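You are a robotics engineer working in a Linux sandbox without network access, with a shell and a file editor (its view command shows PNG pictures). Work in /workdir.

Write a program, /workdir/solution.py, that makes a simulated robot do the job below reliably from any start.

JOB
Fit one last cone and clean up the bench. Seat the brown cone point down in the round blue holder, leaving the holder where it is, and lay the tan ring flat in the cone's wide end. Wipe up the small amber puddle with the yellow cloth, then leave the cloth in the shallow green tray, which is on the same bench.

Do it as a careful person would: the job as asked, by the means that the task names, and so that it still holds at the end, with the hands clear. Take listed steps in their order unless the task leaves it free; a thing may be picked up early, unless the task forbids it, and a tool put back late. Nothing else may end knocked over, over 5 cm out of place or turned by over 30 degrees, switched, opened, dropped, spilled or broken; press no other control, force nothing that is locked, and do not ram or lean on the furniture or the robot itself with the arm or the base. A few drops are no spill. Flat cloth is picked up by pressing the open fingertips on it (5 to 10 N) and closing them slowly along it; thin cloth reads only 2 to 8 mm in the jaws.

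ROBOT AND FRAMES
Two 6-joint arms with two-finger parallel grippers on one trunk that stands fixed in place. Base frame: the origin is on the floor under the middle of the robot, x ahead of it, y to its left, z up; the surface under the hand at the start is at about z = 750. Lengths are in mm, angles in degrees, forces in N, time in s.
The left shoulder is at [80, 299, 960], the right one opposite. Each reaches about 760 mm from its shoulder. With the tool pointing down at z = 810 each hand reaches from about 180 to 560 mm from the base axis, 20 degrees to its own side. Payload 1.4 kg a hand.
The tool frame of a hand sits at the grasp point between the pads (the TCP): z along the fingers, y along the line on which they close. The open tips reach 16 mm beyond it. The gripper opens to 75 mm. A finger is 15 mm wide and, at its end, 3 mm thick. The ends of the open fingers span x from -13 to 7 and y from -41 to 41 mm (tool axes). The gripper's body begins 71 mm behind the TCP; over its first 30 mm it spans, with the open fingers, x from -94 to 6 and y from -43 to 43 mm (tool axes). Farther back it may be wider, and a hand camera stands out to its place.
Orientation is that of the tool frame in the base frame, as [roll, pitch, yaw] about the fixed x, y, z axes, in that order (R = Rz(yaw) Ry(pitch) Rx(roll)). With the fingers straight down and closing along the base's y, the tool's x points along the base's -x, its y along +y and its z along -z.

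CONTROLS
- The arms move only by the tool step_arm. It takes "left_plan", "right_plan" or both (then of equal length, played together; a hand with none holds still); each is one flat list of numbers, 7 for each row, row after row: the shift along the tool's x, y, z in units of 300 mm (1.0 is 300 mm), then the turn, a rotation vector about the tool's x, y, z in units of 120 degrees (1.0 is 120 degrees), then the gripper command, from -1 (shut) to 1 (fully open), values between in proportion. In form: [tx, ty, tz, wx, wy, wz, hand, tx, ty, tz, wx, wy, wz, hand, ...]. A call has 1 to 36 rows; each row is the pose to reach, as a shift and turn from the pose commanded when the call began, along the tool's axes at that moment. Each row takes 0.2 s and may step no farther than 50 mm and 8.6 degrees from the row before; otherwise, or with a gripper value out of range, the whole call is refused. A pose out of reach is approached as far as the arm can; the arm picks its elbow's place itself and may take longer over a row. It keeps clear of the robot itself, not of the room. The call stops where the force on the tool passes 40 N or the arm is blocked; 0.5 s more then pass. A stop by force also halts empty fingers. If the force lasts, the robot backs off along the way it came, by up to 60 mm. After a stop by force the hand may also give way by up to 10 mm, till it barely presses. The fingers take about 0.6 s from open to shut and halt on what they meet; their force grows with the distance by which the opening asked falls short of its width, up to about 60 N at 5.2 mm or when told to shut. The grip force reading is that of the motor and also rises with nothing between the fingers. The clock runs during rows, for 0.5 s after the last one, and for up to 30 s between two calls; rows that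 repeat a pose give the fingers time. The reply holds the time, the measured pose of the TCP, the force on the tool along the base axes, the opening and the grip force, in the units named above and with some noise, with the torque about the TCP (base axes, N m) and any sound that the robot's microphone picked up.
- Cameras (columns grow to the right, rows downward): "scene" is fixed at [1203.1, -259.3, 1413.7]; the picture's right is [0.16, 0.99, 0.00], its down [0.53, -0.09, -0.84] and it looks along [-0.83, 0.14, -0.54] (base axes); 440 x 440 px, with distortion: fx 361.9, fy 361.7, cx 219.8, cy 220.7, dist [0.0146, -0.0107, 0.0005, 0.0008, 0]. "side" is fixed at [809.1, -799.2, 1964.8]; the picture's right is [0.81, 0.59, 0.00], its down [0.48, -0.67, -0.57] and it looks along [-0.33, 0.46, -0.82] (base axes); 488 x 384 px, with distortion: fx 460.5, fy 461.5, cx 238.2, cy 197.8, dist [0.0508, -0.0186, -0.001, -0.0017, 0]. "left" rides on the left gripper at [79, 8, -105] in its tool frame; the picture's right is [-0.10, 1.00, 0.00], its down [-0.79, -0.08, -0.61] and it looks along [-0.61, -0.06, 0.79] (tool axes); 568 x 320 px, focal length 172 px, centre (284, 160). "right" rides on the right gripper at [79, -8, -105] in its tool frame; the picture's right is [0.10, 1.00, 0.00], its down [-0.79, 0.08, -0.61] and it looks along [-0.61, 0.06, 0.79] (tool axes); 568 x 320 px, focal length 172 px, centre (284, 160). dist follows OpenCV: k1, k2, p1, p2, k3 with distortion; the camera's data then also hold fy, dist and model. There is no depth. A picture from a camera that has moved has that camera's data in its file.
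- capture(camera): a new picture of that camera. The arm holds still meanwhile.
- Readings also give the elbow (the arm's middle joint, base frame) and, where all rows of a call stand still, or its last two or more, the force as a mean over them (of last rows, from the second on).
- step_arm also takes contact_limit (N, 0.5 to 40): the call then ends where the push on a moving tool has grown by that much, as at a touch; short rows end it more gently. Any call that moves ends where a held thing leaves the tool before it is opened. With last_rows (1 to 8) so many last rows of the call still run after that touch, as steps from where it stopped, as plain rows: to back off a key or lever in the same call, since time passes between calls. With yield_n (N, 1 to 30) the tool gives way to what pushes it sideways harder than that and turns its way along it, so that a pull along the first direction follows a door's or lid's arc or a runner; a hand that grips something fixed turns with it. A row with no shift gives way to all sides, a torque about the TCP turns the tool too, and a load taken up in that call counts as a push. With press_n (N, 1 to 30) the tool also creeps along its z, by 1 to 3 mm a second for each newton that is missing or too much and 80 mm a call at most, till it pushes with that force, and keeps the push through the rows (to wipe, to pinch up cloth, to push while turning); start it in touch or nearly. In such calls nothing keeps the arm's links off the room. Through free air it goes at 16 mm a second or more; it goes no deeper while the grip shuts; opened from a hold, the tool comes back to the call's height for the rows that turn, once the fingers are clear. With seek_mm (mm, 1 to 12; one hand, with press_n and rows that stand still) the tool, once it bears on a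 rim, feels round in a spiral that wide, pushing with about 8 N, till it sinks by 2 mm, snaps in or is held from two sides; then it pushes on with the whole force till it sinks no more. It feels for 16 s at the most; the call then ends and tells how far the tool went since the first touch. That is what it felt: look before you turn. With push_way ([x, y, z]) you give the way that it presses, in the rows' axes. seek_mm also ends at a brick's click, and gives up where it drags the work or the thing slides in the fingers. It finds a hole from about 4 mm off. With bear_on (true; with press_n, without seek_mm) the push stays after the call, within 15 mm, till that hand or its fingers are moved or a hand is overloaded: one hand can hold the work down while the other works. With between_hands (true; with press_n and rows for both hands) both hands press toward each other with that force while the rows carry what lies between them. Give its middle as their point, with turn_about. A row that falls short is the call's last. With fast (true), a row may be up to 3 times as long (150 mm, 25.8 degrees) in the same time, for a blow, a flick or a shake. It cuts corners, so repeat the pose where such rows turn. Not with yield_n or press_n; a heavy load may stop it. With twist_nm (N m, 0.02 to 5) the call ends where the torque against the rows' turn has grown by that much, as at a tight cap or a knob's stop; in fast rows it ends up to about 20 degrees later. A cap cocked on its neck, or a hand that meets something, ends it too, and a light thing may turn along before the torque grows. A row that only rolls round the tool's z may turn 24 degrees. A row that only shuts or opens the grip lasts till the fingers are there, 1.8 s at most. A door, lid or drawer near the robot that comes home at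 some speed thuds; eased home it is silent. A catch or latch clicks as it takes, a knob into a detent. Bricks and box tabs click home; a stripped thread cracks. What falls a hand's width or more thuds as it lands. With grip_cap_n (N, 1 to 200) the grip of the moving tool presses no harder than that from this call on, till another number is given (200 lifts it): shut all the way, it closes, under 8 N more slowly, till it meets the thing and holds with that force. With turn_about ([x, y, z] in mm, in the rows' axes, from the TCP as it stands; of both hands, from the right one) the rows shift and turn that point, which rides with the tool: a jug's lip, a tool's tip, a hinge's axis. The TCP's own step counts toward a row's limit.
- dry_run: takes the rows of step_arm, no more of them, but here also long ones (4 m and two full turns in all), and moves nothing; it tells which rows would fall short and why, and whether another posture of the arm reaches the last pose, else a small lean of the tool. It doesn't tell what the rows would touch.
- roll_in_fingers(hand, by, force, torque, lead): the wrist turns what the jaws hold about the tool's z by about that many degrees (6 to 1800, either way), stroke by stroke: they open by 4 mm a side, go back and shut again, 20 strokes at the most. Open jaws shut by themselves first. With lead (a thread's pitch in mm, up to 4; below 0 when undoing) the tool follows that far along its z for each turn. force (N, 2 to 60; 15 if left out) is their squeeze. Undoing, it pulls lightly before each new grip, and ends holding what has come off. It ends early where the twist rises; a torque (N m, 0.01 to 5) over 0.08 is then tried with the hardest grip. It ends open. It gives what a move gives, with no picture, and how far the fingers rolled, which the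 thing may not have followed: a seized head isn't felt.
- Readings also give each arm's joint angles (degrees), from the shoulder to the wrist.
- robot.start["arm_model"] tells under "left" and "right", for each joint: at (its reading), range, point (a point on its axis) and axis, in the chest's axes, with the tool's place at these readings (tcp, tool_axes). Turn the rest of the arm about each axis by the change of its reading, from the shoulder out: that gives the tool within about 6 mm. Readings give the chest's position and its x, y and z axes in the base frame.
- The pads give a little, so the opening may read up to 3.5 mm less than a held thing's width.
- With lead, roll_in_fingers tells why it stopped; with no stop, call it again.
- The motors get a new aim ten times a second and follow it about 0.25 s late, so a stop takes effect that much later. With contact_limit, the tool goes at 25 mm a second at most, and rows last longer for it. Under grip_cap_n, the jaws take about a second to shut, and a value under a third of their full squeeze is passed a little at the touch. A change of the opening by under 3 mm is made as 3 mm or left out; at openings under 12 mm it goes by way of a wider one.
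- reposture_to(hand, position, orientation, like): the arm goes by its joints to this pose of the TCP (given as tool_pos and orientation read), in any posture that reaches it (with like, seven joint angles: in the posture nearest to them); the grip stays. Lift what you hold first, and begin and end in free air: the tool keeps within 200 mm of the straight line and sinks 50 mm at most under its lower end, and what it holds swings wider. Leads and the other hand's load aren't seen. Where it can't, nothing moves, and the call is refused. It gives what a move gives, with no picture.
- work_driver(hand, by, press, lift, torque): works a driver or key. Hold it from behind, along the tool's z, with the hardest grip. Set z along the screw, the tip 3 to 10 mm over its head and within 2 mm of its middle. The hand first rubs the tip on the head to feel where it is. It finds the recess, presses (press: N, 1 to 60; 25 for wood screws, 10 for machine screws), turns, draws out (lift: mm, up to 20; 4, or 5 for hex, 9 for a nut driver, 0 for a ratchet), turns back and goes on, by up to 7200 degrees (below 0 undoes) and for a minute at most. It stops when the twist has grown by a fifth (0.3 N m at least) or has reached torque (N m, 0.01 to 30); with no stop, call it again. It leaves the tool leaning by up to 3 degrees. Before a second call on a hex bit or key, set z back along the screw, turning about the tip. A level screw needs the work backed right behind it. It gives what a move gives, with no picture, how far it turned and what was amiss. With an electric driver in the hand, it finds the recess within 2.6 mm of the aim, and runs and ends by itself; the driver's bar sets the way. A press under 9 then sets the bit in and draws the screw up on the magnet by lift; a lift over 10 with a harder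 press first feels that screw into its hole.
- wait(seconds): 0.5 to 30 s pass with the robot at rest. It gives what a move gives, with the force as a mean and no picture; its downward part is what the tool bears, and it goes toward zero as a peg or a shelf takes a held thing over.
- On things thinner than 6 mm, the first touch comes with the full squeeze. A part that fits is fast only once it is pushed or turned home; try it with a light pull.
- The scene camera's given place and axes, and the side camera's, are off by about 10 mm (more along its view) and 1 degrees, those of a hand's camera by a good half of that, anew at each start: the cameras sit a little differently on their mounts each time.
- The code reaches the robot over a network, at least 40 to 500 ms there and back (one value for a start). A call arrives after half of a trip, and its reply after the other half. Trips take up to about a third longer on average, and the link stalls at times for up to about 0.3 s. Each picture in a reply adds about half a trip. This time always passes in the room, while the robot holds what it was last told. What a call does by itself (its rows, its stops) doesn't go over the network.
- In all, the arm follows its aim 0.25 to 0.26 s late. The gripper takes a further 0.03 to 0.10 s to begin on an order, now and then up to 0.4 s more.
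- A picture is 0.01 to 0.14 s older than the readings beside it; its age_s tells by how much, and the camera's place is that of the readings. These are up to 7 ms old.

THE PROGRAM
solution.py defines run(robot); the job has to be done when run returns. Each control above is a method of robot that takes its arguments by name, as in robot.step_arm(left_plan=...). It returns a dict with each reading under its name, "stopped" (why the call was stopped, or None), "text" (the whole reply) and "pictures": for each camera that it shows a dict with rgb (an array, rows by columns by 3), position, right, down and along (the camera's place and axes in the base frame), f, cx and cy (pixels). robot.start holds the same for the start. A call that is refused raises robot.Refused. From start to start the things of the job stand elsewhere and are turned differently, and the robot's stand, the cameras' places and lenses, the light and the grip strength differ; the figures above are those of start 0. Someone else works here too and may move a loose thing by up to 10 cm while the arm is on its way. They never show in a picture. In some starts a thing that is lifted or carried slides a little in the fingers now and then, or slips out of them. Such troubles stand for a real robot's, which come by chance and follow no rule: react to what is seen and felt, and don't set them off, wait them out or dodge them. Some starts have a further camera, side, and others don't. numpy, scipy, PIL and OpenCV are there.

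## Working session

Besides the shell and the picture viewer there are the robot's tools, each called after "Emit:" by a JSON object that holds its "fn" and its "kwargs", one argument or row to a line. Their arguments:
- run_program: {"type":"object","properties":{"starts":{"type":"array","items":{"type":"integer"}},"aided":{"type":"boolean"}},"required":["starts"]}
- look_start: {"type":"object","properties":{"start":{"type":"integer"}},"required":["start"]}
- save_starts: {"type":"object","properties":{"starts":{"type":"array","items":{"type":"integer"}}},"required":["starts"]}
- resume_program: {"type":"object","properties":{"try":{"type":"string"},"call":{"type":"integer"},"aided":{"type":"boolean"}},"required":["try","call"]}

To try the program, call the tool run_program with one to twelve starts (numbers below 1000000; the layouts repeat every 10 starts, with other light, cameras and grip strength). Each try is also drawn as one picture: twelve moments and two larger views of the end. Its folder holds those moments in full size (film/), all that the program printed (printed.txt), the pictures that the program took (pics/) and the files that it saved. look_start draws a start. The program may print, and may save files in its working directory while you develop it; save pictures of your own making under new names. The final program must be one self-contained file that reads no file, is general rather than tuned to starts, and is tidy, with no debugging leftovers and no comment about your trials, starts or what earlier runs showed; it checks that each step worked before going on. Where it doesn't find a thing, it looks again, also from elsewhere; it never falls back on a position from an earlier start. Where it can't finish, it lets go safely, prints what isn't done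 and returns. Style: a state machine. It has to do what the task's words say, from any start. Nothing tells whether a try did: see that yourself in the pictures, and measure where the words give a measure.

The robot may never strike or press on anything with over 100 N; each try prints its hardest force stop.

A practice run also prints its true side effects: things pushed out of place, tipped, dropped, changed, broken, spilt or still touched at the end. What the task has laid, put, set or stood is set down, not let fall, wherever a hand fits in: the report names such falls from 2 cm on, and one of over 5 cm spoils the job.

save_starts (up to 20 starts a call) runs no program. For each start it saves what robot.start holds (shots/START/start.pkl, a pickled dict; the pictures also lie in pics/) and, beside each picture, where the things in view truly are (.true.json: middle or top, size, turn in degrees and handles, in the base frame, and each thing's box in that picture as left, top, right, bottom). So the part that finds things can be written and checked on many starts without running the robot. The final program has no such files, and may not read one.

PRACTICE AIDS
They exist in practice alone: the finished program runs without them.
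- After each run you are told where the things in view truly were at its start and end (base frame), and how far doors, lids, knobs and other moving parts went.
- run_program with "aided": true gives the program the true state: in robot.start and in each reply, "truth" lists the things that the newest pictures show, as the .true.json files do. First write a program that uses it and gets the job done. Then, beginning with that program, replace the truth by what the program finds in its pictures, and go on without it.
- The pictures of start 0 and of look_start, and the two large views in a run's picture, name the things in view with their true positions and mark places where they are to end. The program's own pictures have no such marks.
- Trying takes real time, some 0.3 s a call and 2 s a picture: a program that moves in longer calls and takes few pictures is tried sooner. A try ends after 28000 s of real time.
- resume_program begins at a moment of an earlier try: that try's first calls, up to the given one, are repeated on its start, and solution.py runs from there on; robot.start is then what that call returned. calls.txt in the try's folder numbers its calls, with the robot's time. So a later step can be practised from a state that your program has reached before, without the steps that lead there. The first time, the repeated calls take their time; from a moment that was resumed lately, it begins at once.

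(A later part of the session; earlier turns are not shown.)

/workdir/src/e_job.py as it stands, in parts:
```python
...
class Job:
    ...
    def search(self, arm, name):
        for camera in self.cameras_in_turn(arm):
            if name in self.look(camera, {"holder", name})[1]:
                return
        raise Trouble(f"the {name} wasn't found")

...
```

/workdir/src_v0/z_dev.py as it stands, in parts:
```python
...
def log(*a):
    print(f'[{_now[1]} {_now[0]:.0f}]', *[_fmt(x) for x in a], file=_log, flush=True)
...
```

Emit:
{"fn": "run_program", "kwargs": {
  "starts": [11,12,13,14,15,16,17,18,19,20,21,22],
  "aided": true
}}

```text
start 11: the program ran to its end; ended at 254 s after 177 calls; force stops 0; side effects: none; picture: runs/014_start11/film.png
truly, at the start (base frame, mm): brown cone middle [351.0, 191.0, 799.0], turned 154.0 degrees; blue cone holder top [500.0, 240.0, 755.0], turned -90.0 degrees; tan ring middle [448.0, 342.0, 758.0], turned -174.0 degrees; yellow wiping cloth middle [658.0, 0.0, 751.0], its own corners [[553.0, 98.0, 751.0], [557.0, -99.0, 751.0], [756.0, -95.0, 751.0], [751.0, 102.0, 752.0]], 100% lying open; green packing tray middle [413.0, -237.0, 775.0], turned 0.0 degrees; cone holder middle [500.0, 240.0, 776.0], turned -90.0 degrees; glue bottle middle [620.0, 400.0, 804.0], turned -80.0 degrees
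truly, at the end (base frame, mm): brown cone middle [500.0, 240.0, 804.0], turned 150.0 degrees; blue cone holder top [500.0, 240.0, 755.0], turned -90.0 degrees; tan ring middle [500.0, 240.0, 845.0], turned 150.0 degrees; yellow wiping cloth middle [424.0, -256.0, 765.0], its own corners [[455.0, -184.0, 763.0], [352.0, -313.0, 757.0], [480.0, -302.0, 755.0], [454.0, -176.0, 757.0]], 33% lying open; green packing tray middle [413.0, -237.0, 775.0], turned 0.0 degrees; cone holder middle [500.0, 240.0, 776.0], turned -90.0 degrees; glue bottle middle [620.0, 400.0, 804.0], turned -80.0 degrees; bench scale tare button middle [714.0, -255.0, 769.0], slid to -0.0 (shut 0.0, open 2.0)
truly, parts that move: bench scale tare button slides from 0 (shut) to 2 (open) mm: -0 at the start, -0 to -0 on the way, -0 at the end
['cloth', 'cone', 'puddle', 'ring']

start 12: the program ran to its end; ended at 198 s after 96 calls; force stops 0; side effects: none; picture: runs/014_start12/film.png
truly, at the start (base frame, mm): brown cone middle [354.0, 215.0, 799.0], turned 0.0 degrees; blue cone holder top [450.0, 290.0, 755.0], turned -90.0 degrees; tan ring middle [354.0, 403.0, 758.0], turned 1.0 degrees; yellow wiping cloth middle [608.0, 50.0, 751.0], its own corners [[503.0, 148.0, 751.0], [507.0, -49.0, 751.0], [706.0, -45.0, 751.0], [701.0, 152.0, 752.0]], 100% lying open; green packing tray middle [406.0, -289.0, 775.0], turned 99.0 degrees; cone holder middle [450.0, 290.0, 776.0], turned -90.0 degrees; glue bottle middle [570.0, 450.0, 804.0], turned -80.0 degrees
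truly, at the end (base frame, mm): brown cone middle [450.0, 290.0, 804.0], turned -30.0 degrees; blue cone holder top [450.0, 290.0, 755.0], turned -90.0 degrees; tan ring middle [450.0, 289.0, 845.0], turned -30.0 degrees; yellow wiping cloth middle [375.0, -285.0, 766.0], its own corners [[366.0, -259.0, 755.0], [353.0, -319.0, 755.0], [381.0, -302.0, 755.0], [463.0, -243.0, 756.0]], 30% lying open; green packing tray middle [406.0, -289.0, 775.0], turned 99.0 degrees; cone holder middle [450.0, 290.0, 776.0], turned -90.0 degrees; glue bottle middle [570.0, 450.0, 804.0], turned -80.0 degrees; bench scale tare button middle [664.0, -205.0, 769.0], slid to -0.0 (shut 0.0, open 2.0)
truly, parts that move: bench scale tare button slides from 0 (shut) to 2 (open) mm: -0 at the start, -0 to -0 on the way, -0 at the end
['cloth', 'cone', 'puddle', 'ring']

start 13: the program ran to its end; ended at 175 s after 101 calls; force stops 0; side effects: none; picture: runs/014_start13/film.png
truly, at the start (base frame, mm): brown cone middle [260.0, 190.0, 799.0], turned -90.0 degrees; blue cone holder top [400.0, 290.0, 755.0], turned -90.0 degrees; tan ring middle [300.0, 379.0, 758.0], turned 39.0 degrees; yellow wiping cloth middle [558.0, 50.0, 751.0], its own corners [[453.0, 148.0, 751.0], [457.0, -49.0, 751.0], [656.0, -45.0, 751.0], [651.0, 152.0, 752.0]], 100% lying open; green packing tray middle [372.0, -301.0, 775.0], turned 29.0 degrees; cone holder middle [400.0, 290.0, 776.0], turned -90.0 degrees; glue bottle middle [520.0, 450.0, 804.0], turned -80.0 degrees; bench scale tare button middle [614.0, -205.0, 769.0], slid to -0.0 (shut 0.0, open 2.0); glue bottle cap middle [660.0, 455.0, 845.0], turned -100.0 degrees
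truly, at the end (base frame, mm): brown cone middle [400.0, 290.0, 804.0], turned -90.0 degrees; blue cone holder top [400.0, 290.0, 755.0], turned -90.0 degrees; tan ring middle [400.0, 289.0, 846.0], turned -30.0 degrees; yellow wiping cloth middle [368.0, -287.0, 768.0], its own corners [[463.0, -290.0, 755.0], [359.0, -228.0, 757.0], [395.0, -357.0, 763.0], [409.0, -314.0, 756.0]], 27% lying open; green packing tray middle [372.0, -301.0, 775.0], turned 29.0 degrees; cone holder middle [400.0, 290.0, 776.0], turned -90.0 degrees; glue bottle middle [520.0, 450.0, 804.0], turned -80.0 degrees; bench scale tare button middle [614.0, -205.0, 769.0], slid to -0.0 (shut 0.0, open 2.0); glue bottle cap middle [660.0, 455.0, 845.0], turned -100.0 degrees
truly, parts that move: bench scale tare button slides from 0 (shut) to 2 (open) mm: -0 at the start, -0 to -0 on the way, -0 at the end
['cloth', 'cone', 'puddle', 'ring']

start 14: the program ran to its end; ended at 169 s after 97 calls; force stops 0; side effects: none; picture: runs/014_start14/film.png
truly, at the start (base frame, mm): brown cone middle [329.0, 122.0, 799.0], turned 6.0 degrees; blue cone holder top [450.0, 190.0, 755.0], turned -90.0 degrees; tan ring middle [335.0, 227.0, 758.0], turned -113.0 degrees; yellow wiping cloth middle [608.0, -50.0, 751.0], its own corners [[503.0, 48.0, 751.0], [507.0, -149.0, 751.0], [706.0, -145.0, 751.0], [701.0, 52.0, 752.0]], 100% lying open; green packing tray middle [385.0, -405.0, 775.0], turned 84.0 degrees; cone holder middle [450.0, 190.0, 776.0], turned -90.0 degrees; glue bottle middle [570.0, 350.0, 804.0], turned -80.0 degrees; glue bottle cap middle [710.0, 355.0, 845.0], turned -100.0 degrees
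truly, at the end (base frame, mm): brown cone middle [450.0, 190.0, 804.0], turned 30.0 degrees; blue cone holder top [450.0, 190.0, 755.0], turned -90.0 degrees; tan ring middle [451.0, 190.0, 845.0], turned -150.0 degrees; yellow wiping cloth middle [358.0, -391.0, 765.0], its own corners [[449.0, -373.0, 755.0], [412.0, -373.0, 756.0], [272.0, -417.0, 755.0], [423.0, -392.0, 762.0]], 32% lying open; green packing tray middle [385.0, -405.0, 775.0], turned 84.0 degrees; cone holder middle [450.0, 190.0, 776.0], turned -90.0 degrees; glue bottle middle [570.0, 350.0, 804.0], turned -80.0 degrees; bench scale tare button middle [664.0, -305.0, 769.0], slid to -0.0 (shut 0.0, open 2.0)
truly, parts that move: bench scale tare button slides from 0 (shut) to 2 (open) mm: -0 at the start, -0 to -0 on the way, -0 at the end
['cloth', 'cone', 'puddle', 'ring']

start 15: the program ran to its end; ended at 179 s after 99 calls; force stops 0; side effects: none; picture: runs/014_start15/film.png
truly, at the start (base frame, mm): brown cone middle [379.0, 177.0, 799.0], turned -106.0 degrees; blue cone holder top [500.0, 190.0, 755.0], turned -90.0 degrees; tan ring middle [430.0, 336.0, 758.0], turned -58.0 degrees; yellow wiping cloth middle [658.0, -50.0, 751.0], its own corners [[553.0, 48.0, 751.0], [557.0, -149.0, 751.0], [756.0, -145.0, 751.0], [751.0, 52.0, 752.0]], 100% lying open; green packing tray middle [468.0, -343.0, 775.0], turned 11.0 degrees; cone holder middle [500.0, 190.0, 776.0], turned -90.0 degrees; glue bottle middle [620.0, 350.0, 804.0], turned -80.0 degrees
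truly, at the end (base frame, mm): brown cone middle [501.0, 190.0, 804.0], turned -89.0 degrees; blue cone holder top [501.0, 190.0, 755.0], turned -89.0 degrees; tan ring middle [501.0, 190.0, 845.0], turned -89.0 degrees; yellow wiping cloth middle [457.0, -331.0, 766.0], its own corners [[526.0, -358.0, 755.0], [381.0, -315.0, 757.0], [470.0, -392.0, 755.0], [537.0, -332.0, 755.0]], 29% lying open; green packing tray middle [468.0, -343.0, 775.0], turned 11.0 degrees; cone holder middle [501.0, 190.0, 776.0], turned -89.0 degrees; bench scale tare button middle [714.0, -305.0, 769.0], slid to -0.0 (shut 0.0, open 2.0); glue bottle middle [620.0, 350.0, 804.0], turned -80.0 degrees
truly, parts that move: bench scale tare button slides from 0 (shut) to 2 (open) mm: -0 at the start, -0 to -0 on the way, -0 at the end
['cloth', 'cone', 'puddle', 'ring']

start 16: the program ran to its end; ended at 146 s after 92 calls; force stops 0; side effects: none; picture: runs/014_start16/film.png
truly, at the start (base frame, mm): brown cone middle [334.0, 109.0, 799.0], turned -73.0 degrees; blue cone holder top [450.0, 190.0, 755.0], turned -90.0 degrees; tan ring middle [392.0, 303.0, 758.0], turned 39.0 degrees; yellow wiping cloth middle [608.0, -50.0, 751.0], its own corners [[503.0, 48.0, 751.0], [507.0, -149.0, 751.0], [706.0, -145.0, 751.0], [701.0, 52.0, 752.0]], 100% lying open; green packing tray middle [383.0, -397.0, 775.0], turned 6.0 degrees; cone holder middle [450.0, 190.0, 776.0], turned -90.0 degrees; glue bottle middle [570.0, 350.0, 804.0], turned -80.0 degrees
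truly, at the end (base frame, mm): brown cone middle [450.0, 190.0, 804.0], turned -90.0 degrees; blue cone holder top [450.0, 190.0, 755.0], turned -90.0 degrees; tan ring middle [450.0, 190.0, 847.0], turned -22.0 degrees; yellow wiping cloth middle [375.0, -392.0, 766.0], its own corners [[457.0, -419.0, 755.0], [341.0, -366.0, 757.0], [380.0, -435.0, 757.0], [443.0, -381.0, 758.0]], 33% lying open; green packing tray middle [383.0, -397.0, 775.0], turned 6.0 degrees; cone holder middle [450.0, 190.0, 776.0], turned -90.0 degrees; glue bottle middle [570.0, 350.0, 804.0], turned -80.0 degrees; bench scale tare button middle [664.0, -305.0, 769.0], slid to -0.0 (shut 0.0, open 2.0)
truly, parts that move: bench scale tare button slides from 0 (shut) to 2 (open) mm: -0 at the start, -0 to -0 on the way, -0 at the end
['cloth', 'cone', 'puddle', 'ring']

start 17: the program ran to its end; ended at 183 s after 92 calls; force stops 0; side effects: none; picture: runs/014_start17/film.png
truly, at the start (base frame, mm): brown cone middle [331.0, 116.0, 799.0], turned -161.0 degrees; blue cone holder top [450.0, 190.0, 755.0], turned -90.0 degrees; tan ring middle [355.0, 244.0, 758.0], turned 157.0 degrees; yellow wiping cloth middle [608.0, -50.0, 751.0], its own corners [[503.0, 48.0, 751.0], [507.0, -149.0, 751.0], [706.0, -145.0, 751.0], [701.0, 52.0, 752.0]], 100% lying open; green packing tray middle [389.0, -353.0, 775.0], turned 36.0 degrees; cone holder middle [450.0, 190.0, 776.0], turned -90.0 degrees; glue bottle middle [570.0, 350.0, 804.0], turned -80.0 degrees; bench scale tare button middle [664.0, -305.0, 769.0], slid to -0.0 (shut 0.0, open 2.0)
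truly, at the end (base frame, mm): brown cone middle [451.0, 191.0, 804.0], turned -149.0 degrees; blue cone holder top [451.0, 191.0, 755.0], turned -89.0 degrees; tan ring middle [451.0, 190.0, 845.0], turned 151.0 degrees; yellow wiping cloth middle [362.0, -325.0, 767.0], its own corners [[379.0, -405.0, 763.0], [389.0, -285.0, 758.0], [270.0, -340.0, 755.0], [461.0, -351.0, 758.0]], 34% lying open; green packing tray middle [389.0, -353.0, 775.0], turned 36.0 degrees; cone holder middle [451.0, 191.0, 776.0], turned -89.0 degrees; glue bottle middle [570.0, 350.0, 804.0], turned -80.0 degrees; bench scale tare button middle [664.0, -305.0, 769.0], slid to -0.0 (shut 0.0, open 2.0)
truly, parts that move: bench scale tare button slides from 0 (shut) to 2 (open) mm: -0 at the start, -0 to -0 on the way, -0 at the end
['cloth', 'cone', 'puddle', 'ring']

start 18: the program ran to its end; ended at 198 s after 105 calls; force stops 0; side effects: none; picture: runs/014_start18/film.png
truly, at the start (base frame, mm): brown cone middle [360.0, 190.0, 799.0], turned -90.0 degrees; blue cone holder top [500.0, 290.0, 755.0], turned -90.0 degrees; tan ring middle [413.0, 417.0, 758.0], turned 49.0 degrees; yellow wiping cloth middle [658.0, 50.0, 751.0], its own corners [[553.0, 148.0, 751.0], [557.0, -49.0, 751.0], [756.0, -45.0, 751.0], [751.0, 152.0, 752.0]], 100% lying open; green packing tray middle [433.0, -268.0, 775.0], turned 120.0 degrees; cone holder middle [500.0, 290.0, 776.0], turned -90.0 degrees; glue bottle middle [620.0, 450.0, 804.0], turned -80.0 degrees
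truly, at the end (base frame, mm): brown cone middle [500.0, 290.0, 804.0], turned -90.0 degrees; blue cone holder top [500.0, 290.0, 755.0], turned -90.0 degrees; tan ring middle [500.0, 290.0, 845.0], turned -30.0 degrees; yellow wiping cloth middle [407.0, -289.0, 763.0], its own corners [[433.0, -223.0, 758.0], [402.0, -351.0, 756.0], [448.0, -293.0, 762.0], [493.0, -239.0, 757.0]], 39% lying open; green packing tray middle [433.0, -268.0, 775.0], turned 120.0 degrees; cone holder middle [500.0, 290.0, 776.0], turned -90.0 degrees; glue bottle middle [620.0, 450.0, 804.0], turned -80.0 degrees; bench scale tare button middle [714.0, -205.0, 769.0], slid to -0.0 (shut 0.0, open 2.0)
truly, parts that move: bench scale tare button slides from 0 (shut) to 2 (open) mm: -0 at the start, -0 to -0 on the way, -0 at the end
['cloth', 'cone', 'puddle', 'ring']

start 19: the program ran to its end; ended at 191 s after 99 calls; force stops 0; side effects: none; picture: runs/014_start19/film.png
truly, at the start (base frame, mm): brown cone middle [340.0, 226.0, 799.0], turned -119.0 degrees; blue cone holder top [450.0, 290.0, 755.0], turned -90.0 degrees; tan ring middle [328.0, 368.0, 758.0], turned 137.0 degrees; yellow wiping cloth middle [608.0, 50.0, 751.0], its own corners [[503.0, 148.0, 751.0], [507.0, -49.0, 751.0], [706.0, -45.0, 751.0], [701.0, 152.0, 752.0]], 100% lying open; green packing tray middle [445.0, -311.0, 775.0], turned -151.0 degrees; cone holder middle [450.0, 290.0, 776.0], turned -90.0 degrees; glue bottle middle [570.0, 450.0, 804.0], turned -80.0 degrees
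truly, at the end (base frame, mm): brown cone middle [450.0, 290.0, 804.0], turned -150.0 degrees; blue cone holder top [450.0, 290.0, 755.0], turned -90.0 degrees; tan ring middle [450.0, 289.0, 845.0], turned 90.0 degrees; yellow wiping cloth middle [430.0, -299.0, 767.0], its own corners [[434.0, -306.0, 756.0], [346.0, -332.0, 755.0], [480.0, -343.0, 755.0], [515.0, -261.0, 757.0]], 32% lying open; green packing tray middle [445.0, -311.0, 775.0], turned -151.0 degrees; cone holder middle [450.0, 290.0, 776.0], turned -90.0 degrees; glue bottle middle [570.0, 450.0, 804.0], turned -80.0 degrees; bench scale tare button middle [664.0, -205.0, 769.0], slid to -0.0 (shut 0.0, open 2.0)
truly, parts that move: bench scale tare button slides from 0 (shut) to 2 (open) mm: -0 at the start, -0 to -0 on the way, -0 at the end
['cloth', 'cone', 'puddle', 'ring']

start 20: the program ran to its end; ended at 180 s after 98 calls; force stops 0; side effects: none; picture: runs/014_start20/film.png
truly, at the start (base frame, mm): brown cone middle [334.0, 251.0, 799.0], turned -32.0 degrees; blue cone holder top [450.0, 290.0, 755.0], turned -90.0 degrees; tan ring middle [324.0, 383.0, 758.0], turned 141.0 degrees; yellow wiping cloth middle [608.0, 50.0, 751.0], its own corners [[503.0, 148.0, 751.0], [507.0, -49.0, 751.0], [706.0, -45.0, 751.0], [701.0, 152.0, 752.0]], 100% lying open; green packing tray middle [404.0, -357.0, 775.0], turned 60.0 degrees; cone holder middle [450.0, 290.0, 776.0], turned -90.0 degrees; glue bottle middle [570.0, 450.0, 804.0], turned -80.0 degrees
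truly, at the end (base frame, mm): brown cone middle [450.0, 290.0, 804.0], turned -30.0 degrees; blue cone holder top [450.0, 290.0, 755.0], turned -90.0 degrees; tan ring middle [450.0, 290.0, 845.0], turned 90.0 degrees; yellow wiping cloth middle [382.0, -344.0, 765.0], its own corners [[417.0, -387.0, 757.0], [338.0, -388.0, 756.0], [390.0, -377.0, 760.0], [479.0, -360.0, 755.0]], 34% lying open; green packing tray middle [404.0, -357.0, 775.0], turned 60.0 degrees; cone holder middle [450.0, 290.0, 776.0], turned -90.0 degrees; glue bottle middle [570.0, 450.0, 804.0], turned -80.0 degrees; bench scale tare button middle [664.0, -205.0, 769.0], slid to -0.0 (shut 0.0, open 2.0)
truly, parts that move: bench scale tare button slides from 0 (shut) to 2 (open) mm: -0 at the start, -0 to -0 on the way, -0 at the end
['cloth', 'cone', 'puddle', 'ring']

start 21: the program ran to its end; ended at 157 s after 96 calls; force stops 0; side effects: none; picture: runs/014_start21/film.png
truly, at the start (base frame, mm): brown cone middle [351.0, 191.0, 799.0], turned 154.0 degrees; blue cone holder top [500.0, 240.0, 755.0], turned -90.0 degrees; tan ring middle [448.0, 342.0, 758.0], turned -174.0 degrees; yellow wiping cloth middle [658.0, 0.0, 751.0], its own corners [[553.0, 98.0, 751.0], [557.0, -99.0, 751.0], [756.0, -95.0, 751.0], [751.0, 102.0, 752.0]], 100% lying open; green packing tray middle [413.0, -237.0, 775.0], turned 0.0 degrees; cone holder middle [500.0, 240.0, 776.0], turned -90.0 degrees
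truly, at the end (base frame, mm): brown cone middle [500.0, 240.0, 804.0], turned 150.0 degrees; blue cone holder top [500.0, 240.0, 755.0], turned -90.0 degrees; tan ring middle [500.0, 239.0, 846.0], turned 150.0 degrees; yellow wiping cloth middle [424.0, -248.0, 766.0], its own corners [[414.0, -158.0, 757.0], [326.0, -289.0, 755.0], [482.0, -257.0, 755.0], [464.0, -167.0, 756.0]], 37% lying open; green packing tray middle [413.0, -237.0, 775.0], turned 0.0 degrees; cone holder middle [500.0, 240.0, 776.0], turned -90.0 degrees; glue bottle middle [620.0, 400.0, 804.0], turned -80.0 degrees; bench scale tare button middle [714.0, -255.0, 769.0], slid to -0.0 (shut 0.0, open 2.0)
truly, parts that move: bench scale tare button slides from 0 (shut) to 2 (open) mm: -0 at the start, -0 to -0 on the way, -0 at the end
['cloth', 'cone', 'puddle', 'ring']

start 22: the program ran to its end; ended at 161 s after 97 calls; force stops 0; side effects: none; picture: runs/014_start22/film.png
truly, at the start (base frame, mm): brown cone middle [354.0, 215.0, 799.0], turned 0.0 degrees; blue cone holder top [450.0, 290.0, 755.0], turned -90.0 degrees; tan ring middle [354.0, 403.0, 758.0], turned 1.0 degrees; yellow wiping cloth middle [608.0, 50.0, 751.0], its own corners [[503.0, 148.0, 751.0], [507.0, -49.0, 751.0], [706.0, -45.0, 751.0], [701.0, 152.0, 752.0]], 100% lying open; green packing tray middle [406.0, -289.0, 775.0], turned 99.0 degrees; cone holder middle [450.0, 290.0, 776.0], turned -90.0 degrees; glue bottle middle [570.0, 450.0, 804.0], turned -80.0 degrees
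truly, at the end (base frame, mm): brown cone middle [450.0, 290.0, 804.0], turned -30.0 degrees; blue cone holder top [450.0, 290.0, 755.0], turned -90.0 degrees; tan ring middle [450.0, 290.0, 845.0], turned -30.0 degrees; yellow wiping cloth middle [393.0, -300.0, 766.0], its own corners [[398.0, -275.0, 757.0], [330.0, -341.0, 755.0], [432.0, -288.0, 768.0], [479.0, -249.0, 756.0]], 28% lying open; green packing tray middle [406.0, -289.0, 775.0], turned 99.0 degrees; cone holder middle [450.0, 290.0, 776.0], turned -90.0 degrees; glue bottle middle [570.0, 450.0, 804.0], turned -80.0 degrees; bench scale tare button middle [664.0, -205.0, 769.0], slid to -0.0 (shut 0.0, open 2.0)
truly, parts that move: bench scale tare button slides from 0 (shut) to 2 (open) mm: -0 at the start, -0 to -0 on the way, -0 at the end
['cloth', 'cone', 'puddle', 'ring']
```

```bash
cd /workdir && cat > tools/summ.py <<'E'
import sys,glob,re
def key(d): return int(d.split('start')[1])
pat=re.compile(sys.argv[2]) if len(sys.argv)>2 else None
for d in sorted(glob.glob(f'/workdir/runs/{sys.argv[1]}_start*'),key=key):
    L=open(d+'/log.txt').read().splitlines()
    st=[l.split()[-1] for l in L if 'STATE' in l]
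    print(key(d),' '.join(''.join(w[:2] if i==0 else w[:2].upper() for i,w in enumerate(s.split('_'))) for s in st))
    for l in L:
        if re.search('MOVED|TROUBLE|TEXT|Error|Traceback',l) or (pat and pat.search(l)): print('    ',l[:200])
E
python3 tools/summ.py 014 'laid|seated'; grep -v survey runs/014_start11/log.txt | cut -c1-170 | sed -n '/STATE take_cloth/,$p' | grep -v ' move ' | head -70
```

```text
11 be taCO seCO chCO taRI fiRI taRI fiRI taRI fiRI taRI fiRI taRI fiRI taRI fiRI taRI fiRI taRI fiRI taRI fiRI taRI fiRI taRI fiRI taRI fiRI taRI laRI chRI taCL taCL wi chWI stCL chCL
     [23 33] seated 0.96 0.83 [-0.1 -0.4 -0.5 -0.3 0.1 -1.5]
     [120 144] laid 0.98 0.92 95 [0.7 0.0 1.7 -0.1 -0.6 -179.9] 0.38
12 be taCO seCO chCO taRI laRI chRI taCL taCL wi chWI stCL chCL
     [19 35] seated 0.97 0.83 [-0.3 0.3 -0.3 0.0 0.2 -0.1]
     [39 71] laid 0.99 0.94 88 [-0.8 0.7 2.9 -0.1 -0.3 -60.3] 0.29
     [42 78] MOVED? tray [143.8 22.8 -0.0] 0.52
13 be taCO seCO chCO taRI laRI chRI taCL taCL wi chWI stCL chCL
     [23 34] seated 0.97 0.84 [-0.7 0.6 -0.3 0.2 0.3 -0.7]
     [43 66] laid 0.99 0.94 84 [-0.4 -1.0 1.8 1.1 -0.8 -59.4] 1.24
14 be taCO seCO chCO taRI laRI chRI taCL taCL wi chWI stCL chCL
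     [21 32] seated 0.98 0.83 [-0.8 -1.2 -0.5 -0.9 0.9 0.0]
     [42 63] laid 0.99 0.92 91 [-0.8 0.0 2.5 -0.1 -0.0 -119.8] 0.11
15 be taCO seCO chCO taRI laRI chRI taCL taCL wi chWI stCL chCL
     [18 31] seated 0.97 0.84 [-1.0 -0.9 0.0 -0.4 0.5 -0.1]
     [44 72] laid 0.98 0.93 88 [0.6 -0.1 1.6 -1.0 -0.1 -60.0] 0.91
16 be taCO seCO chCO taRI laRI chRI taCL taCL wi chWI stCL chCL
     [19 28] seated 0.98 0.83 [0.5 0.8 -0.1 0.0 -0.0 -0.8]
     [37 56] laid 0.98 0.88 88 [0.7 -1.4 2.7 0.7 0.4 -52.1] 0.81
17 be taCO seCO chCO taRI laRI chRI taCL taCL wi chWI stCL chCL
     [18 34] seated 0.96 0.83 [-0.5 0.0 -0.5 0.0 0.4 0.4]
     [36 67] laid 0.99 0.92 86 [0.4 0.0 1.8 0.3 0.2 -179.8] 0.21
18 be taCO seCO chCO taRI laRI chRI taCL taCL wi chWI stCL chCL
     [26 41] seated 0.98 0.83 [-0.2 -1.4 0.1 -0.8 -0.2 -3.0]
     [46 76] laid 0.99 0.93 94 [1.8 -0.8 1.1 0.5 -0.2 0.1] 0.54
19 be taCO seCO chCO taRI laRI chRI taCL taCL wi chWI stCL chCL
     [19 32] seated 0.98 0.81 [-1.8 1.3 0.5 0.7 0.4 0.8]
     [42 70] laid 0.98 0.86 92 [-0.4 0.2 2.6 0.1 -0.7 119.5] 0.61
     [45 76] MOVED? tray [84.7 47.4 -0.2] 0.71
     [46 76] MOVED? tray [-85.0 -47.4 0.1] 0.98
20 be taCO seCO chCO taRI laRI chRI taCL taCL wi chWI stCL chCL
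     [22 34] seated 0.98 0.84 [-0.1 -0.2 -0.4 0.0 -0.1 -0.1]
     [41 63] laid 0.98 0.91 92 [1.3 -0.1 0.5 -0.2 0.4 119.7] 0.34
     [44 68] MOVED? cone [-221.2 88.0 4.7] 0.45
21 be taCO seCO chCO taRI laRI chRI taCL taCL wi chWI stCL chCL
     [19 28] seated 0.98 0.79 [-0.1 0.4 -0.2 0.6 0.3 -2.0]
     [24 34] MOVED? cone [-0.8 -0.8 29.4] 0.41
     [38 53] laid 0.98 0.94 91 [-1.8 1.2 3.7 -1.1 -1.0 120.1] 1.23
22 be taCO seCO chCO taRI laRI chRI taCL taCL wi chWI stCL chCL
     [20 29] seated 0.97 0.82 [-1.4 0.5 0.3 0.2 0.4 0.2]
     [40 56] laid 0.99 0.93 90 [0.4 -0.0 1.2 -0.1 -0.4 -0.4] 0.43
[121 147] STATE take_cloth
[123 150] cloth right 37276 [650.7 2.5]
[123 150]    TRUE (yellow wiping cloth (658 0 751) None None None 752)
[124 150] cloth scene 39564 [651.5 -1.4]
[124 150]    TRUE (yellow wiping cloth (658 0 751) None None None 752)
[124 150] pinch left [592.0 60.0] 28 0 middle [651.5 -1.4]
[132 175] grip left 0 -> 2 54.4 F [-3.1 1.4 9.0] 
[135 179]    TRUE (yellow wiping cloth (654 9 754) None None None 778)
[138 187] grip left 60 -> 60 0.1 F [-1.3 0.8 1.5] 
[141 193] STATE take_cloth
[143 196] cloth right 30404 [468.3 49.7]
[143 196]    TRUE (yellow wiping cloth (469 56 754) None None None 780)
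[144 196] cloth scene 31532 [472.3 51.1]
[144 196]    TRUE (yellow wiping cloth (469 56 754) None None None 780)
[144 196] pinch right [472.0 52.0] 16 0 middle [472.3 51.1]
[151 212] grip right 0 -> 2.2 60.4 F [-4.7 -2.9 9.2] 
[154 216]    TRUE (yellow wiping cloth (474 54 757) None None None 774)
[154 216] STATE wipe
[156 229] wiped 2 [-6.9 0.3 10.2 -0.5 1.3 0.2]
[159 229]    TRUE (yellow wiping cloth (441 60 758) None None None 783)
[159 229] STATE check_wipe
[162 235] left over left 0 0.92
[163 235] left over right 36 0.53
[164 235] left over scene 0 1
[165 235] left over side 0 0.8
[165 235]    TRUE (yellow wiping cloth (437 -54 946) None None None 997)
[165 235] STATE stow_cloth
[168 239]    TRUE (yellow wiping cloth (416 -178 935) None None None 987)
[171 246]    TRUE (yellow wiping cloth (424 -259 764) None None None 787)
[172 248] grip right 60 -> 60 0 F [0.1 0.4 2.1] 
[173 250] STATE check_cloth
[176 253] in tray 12808 [91.1 74.8]
[177 253]    TRUE (yellow wiping cloth (424 -256 765) None None None 786) (green packing tray (413 -237 775) 0 0 (750 800) )
```

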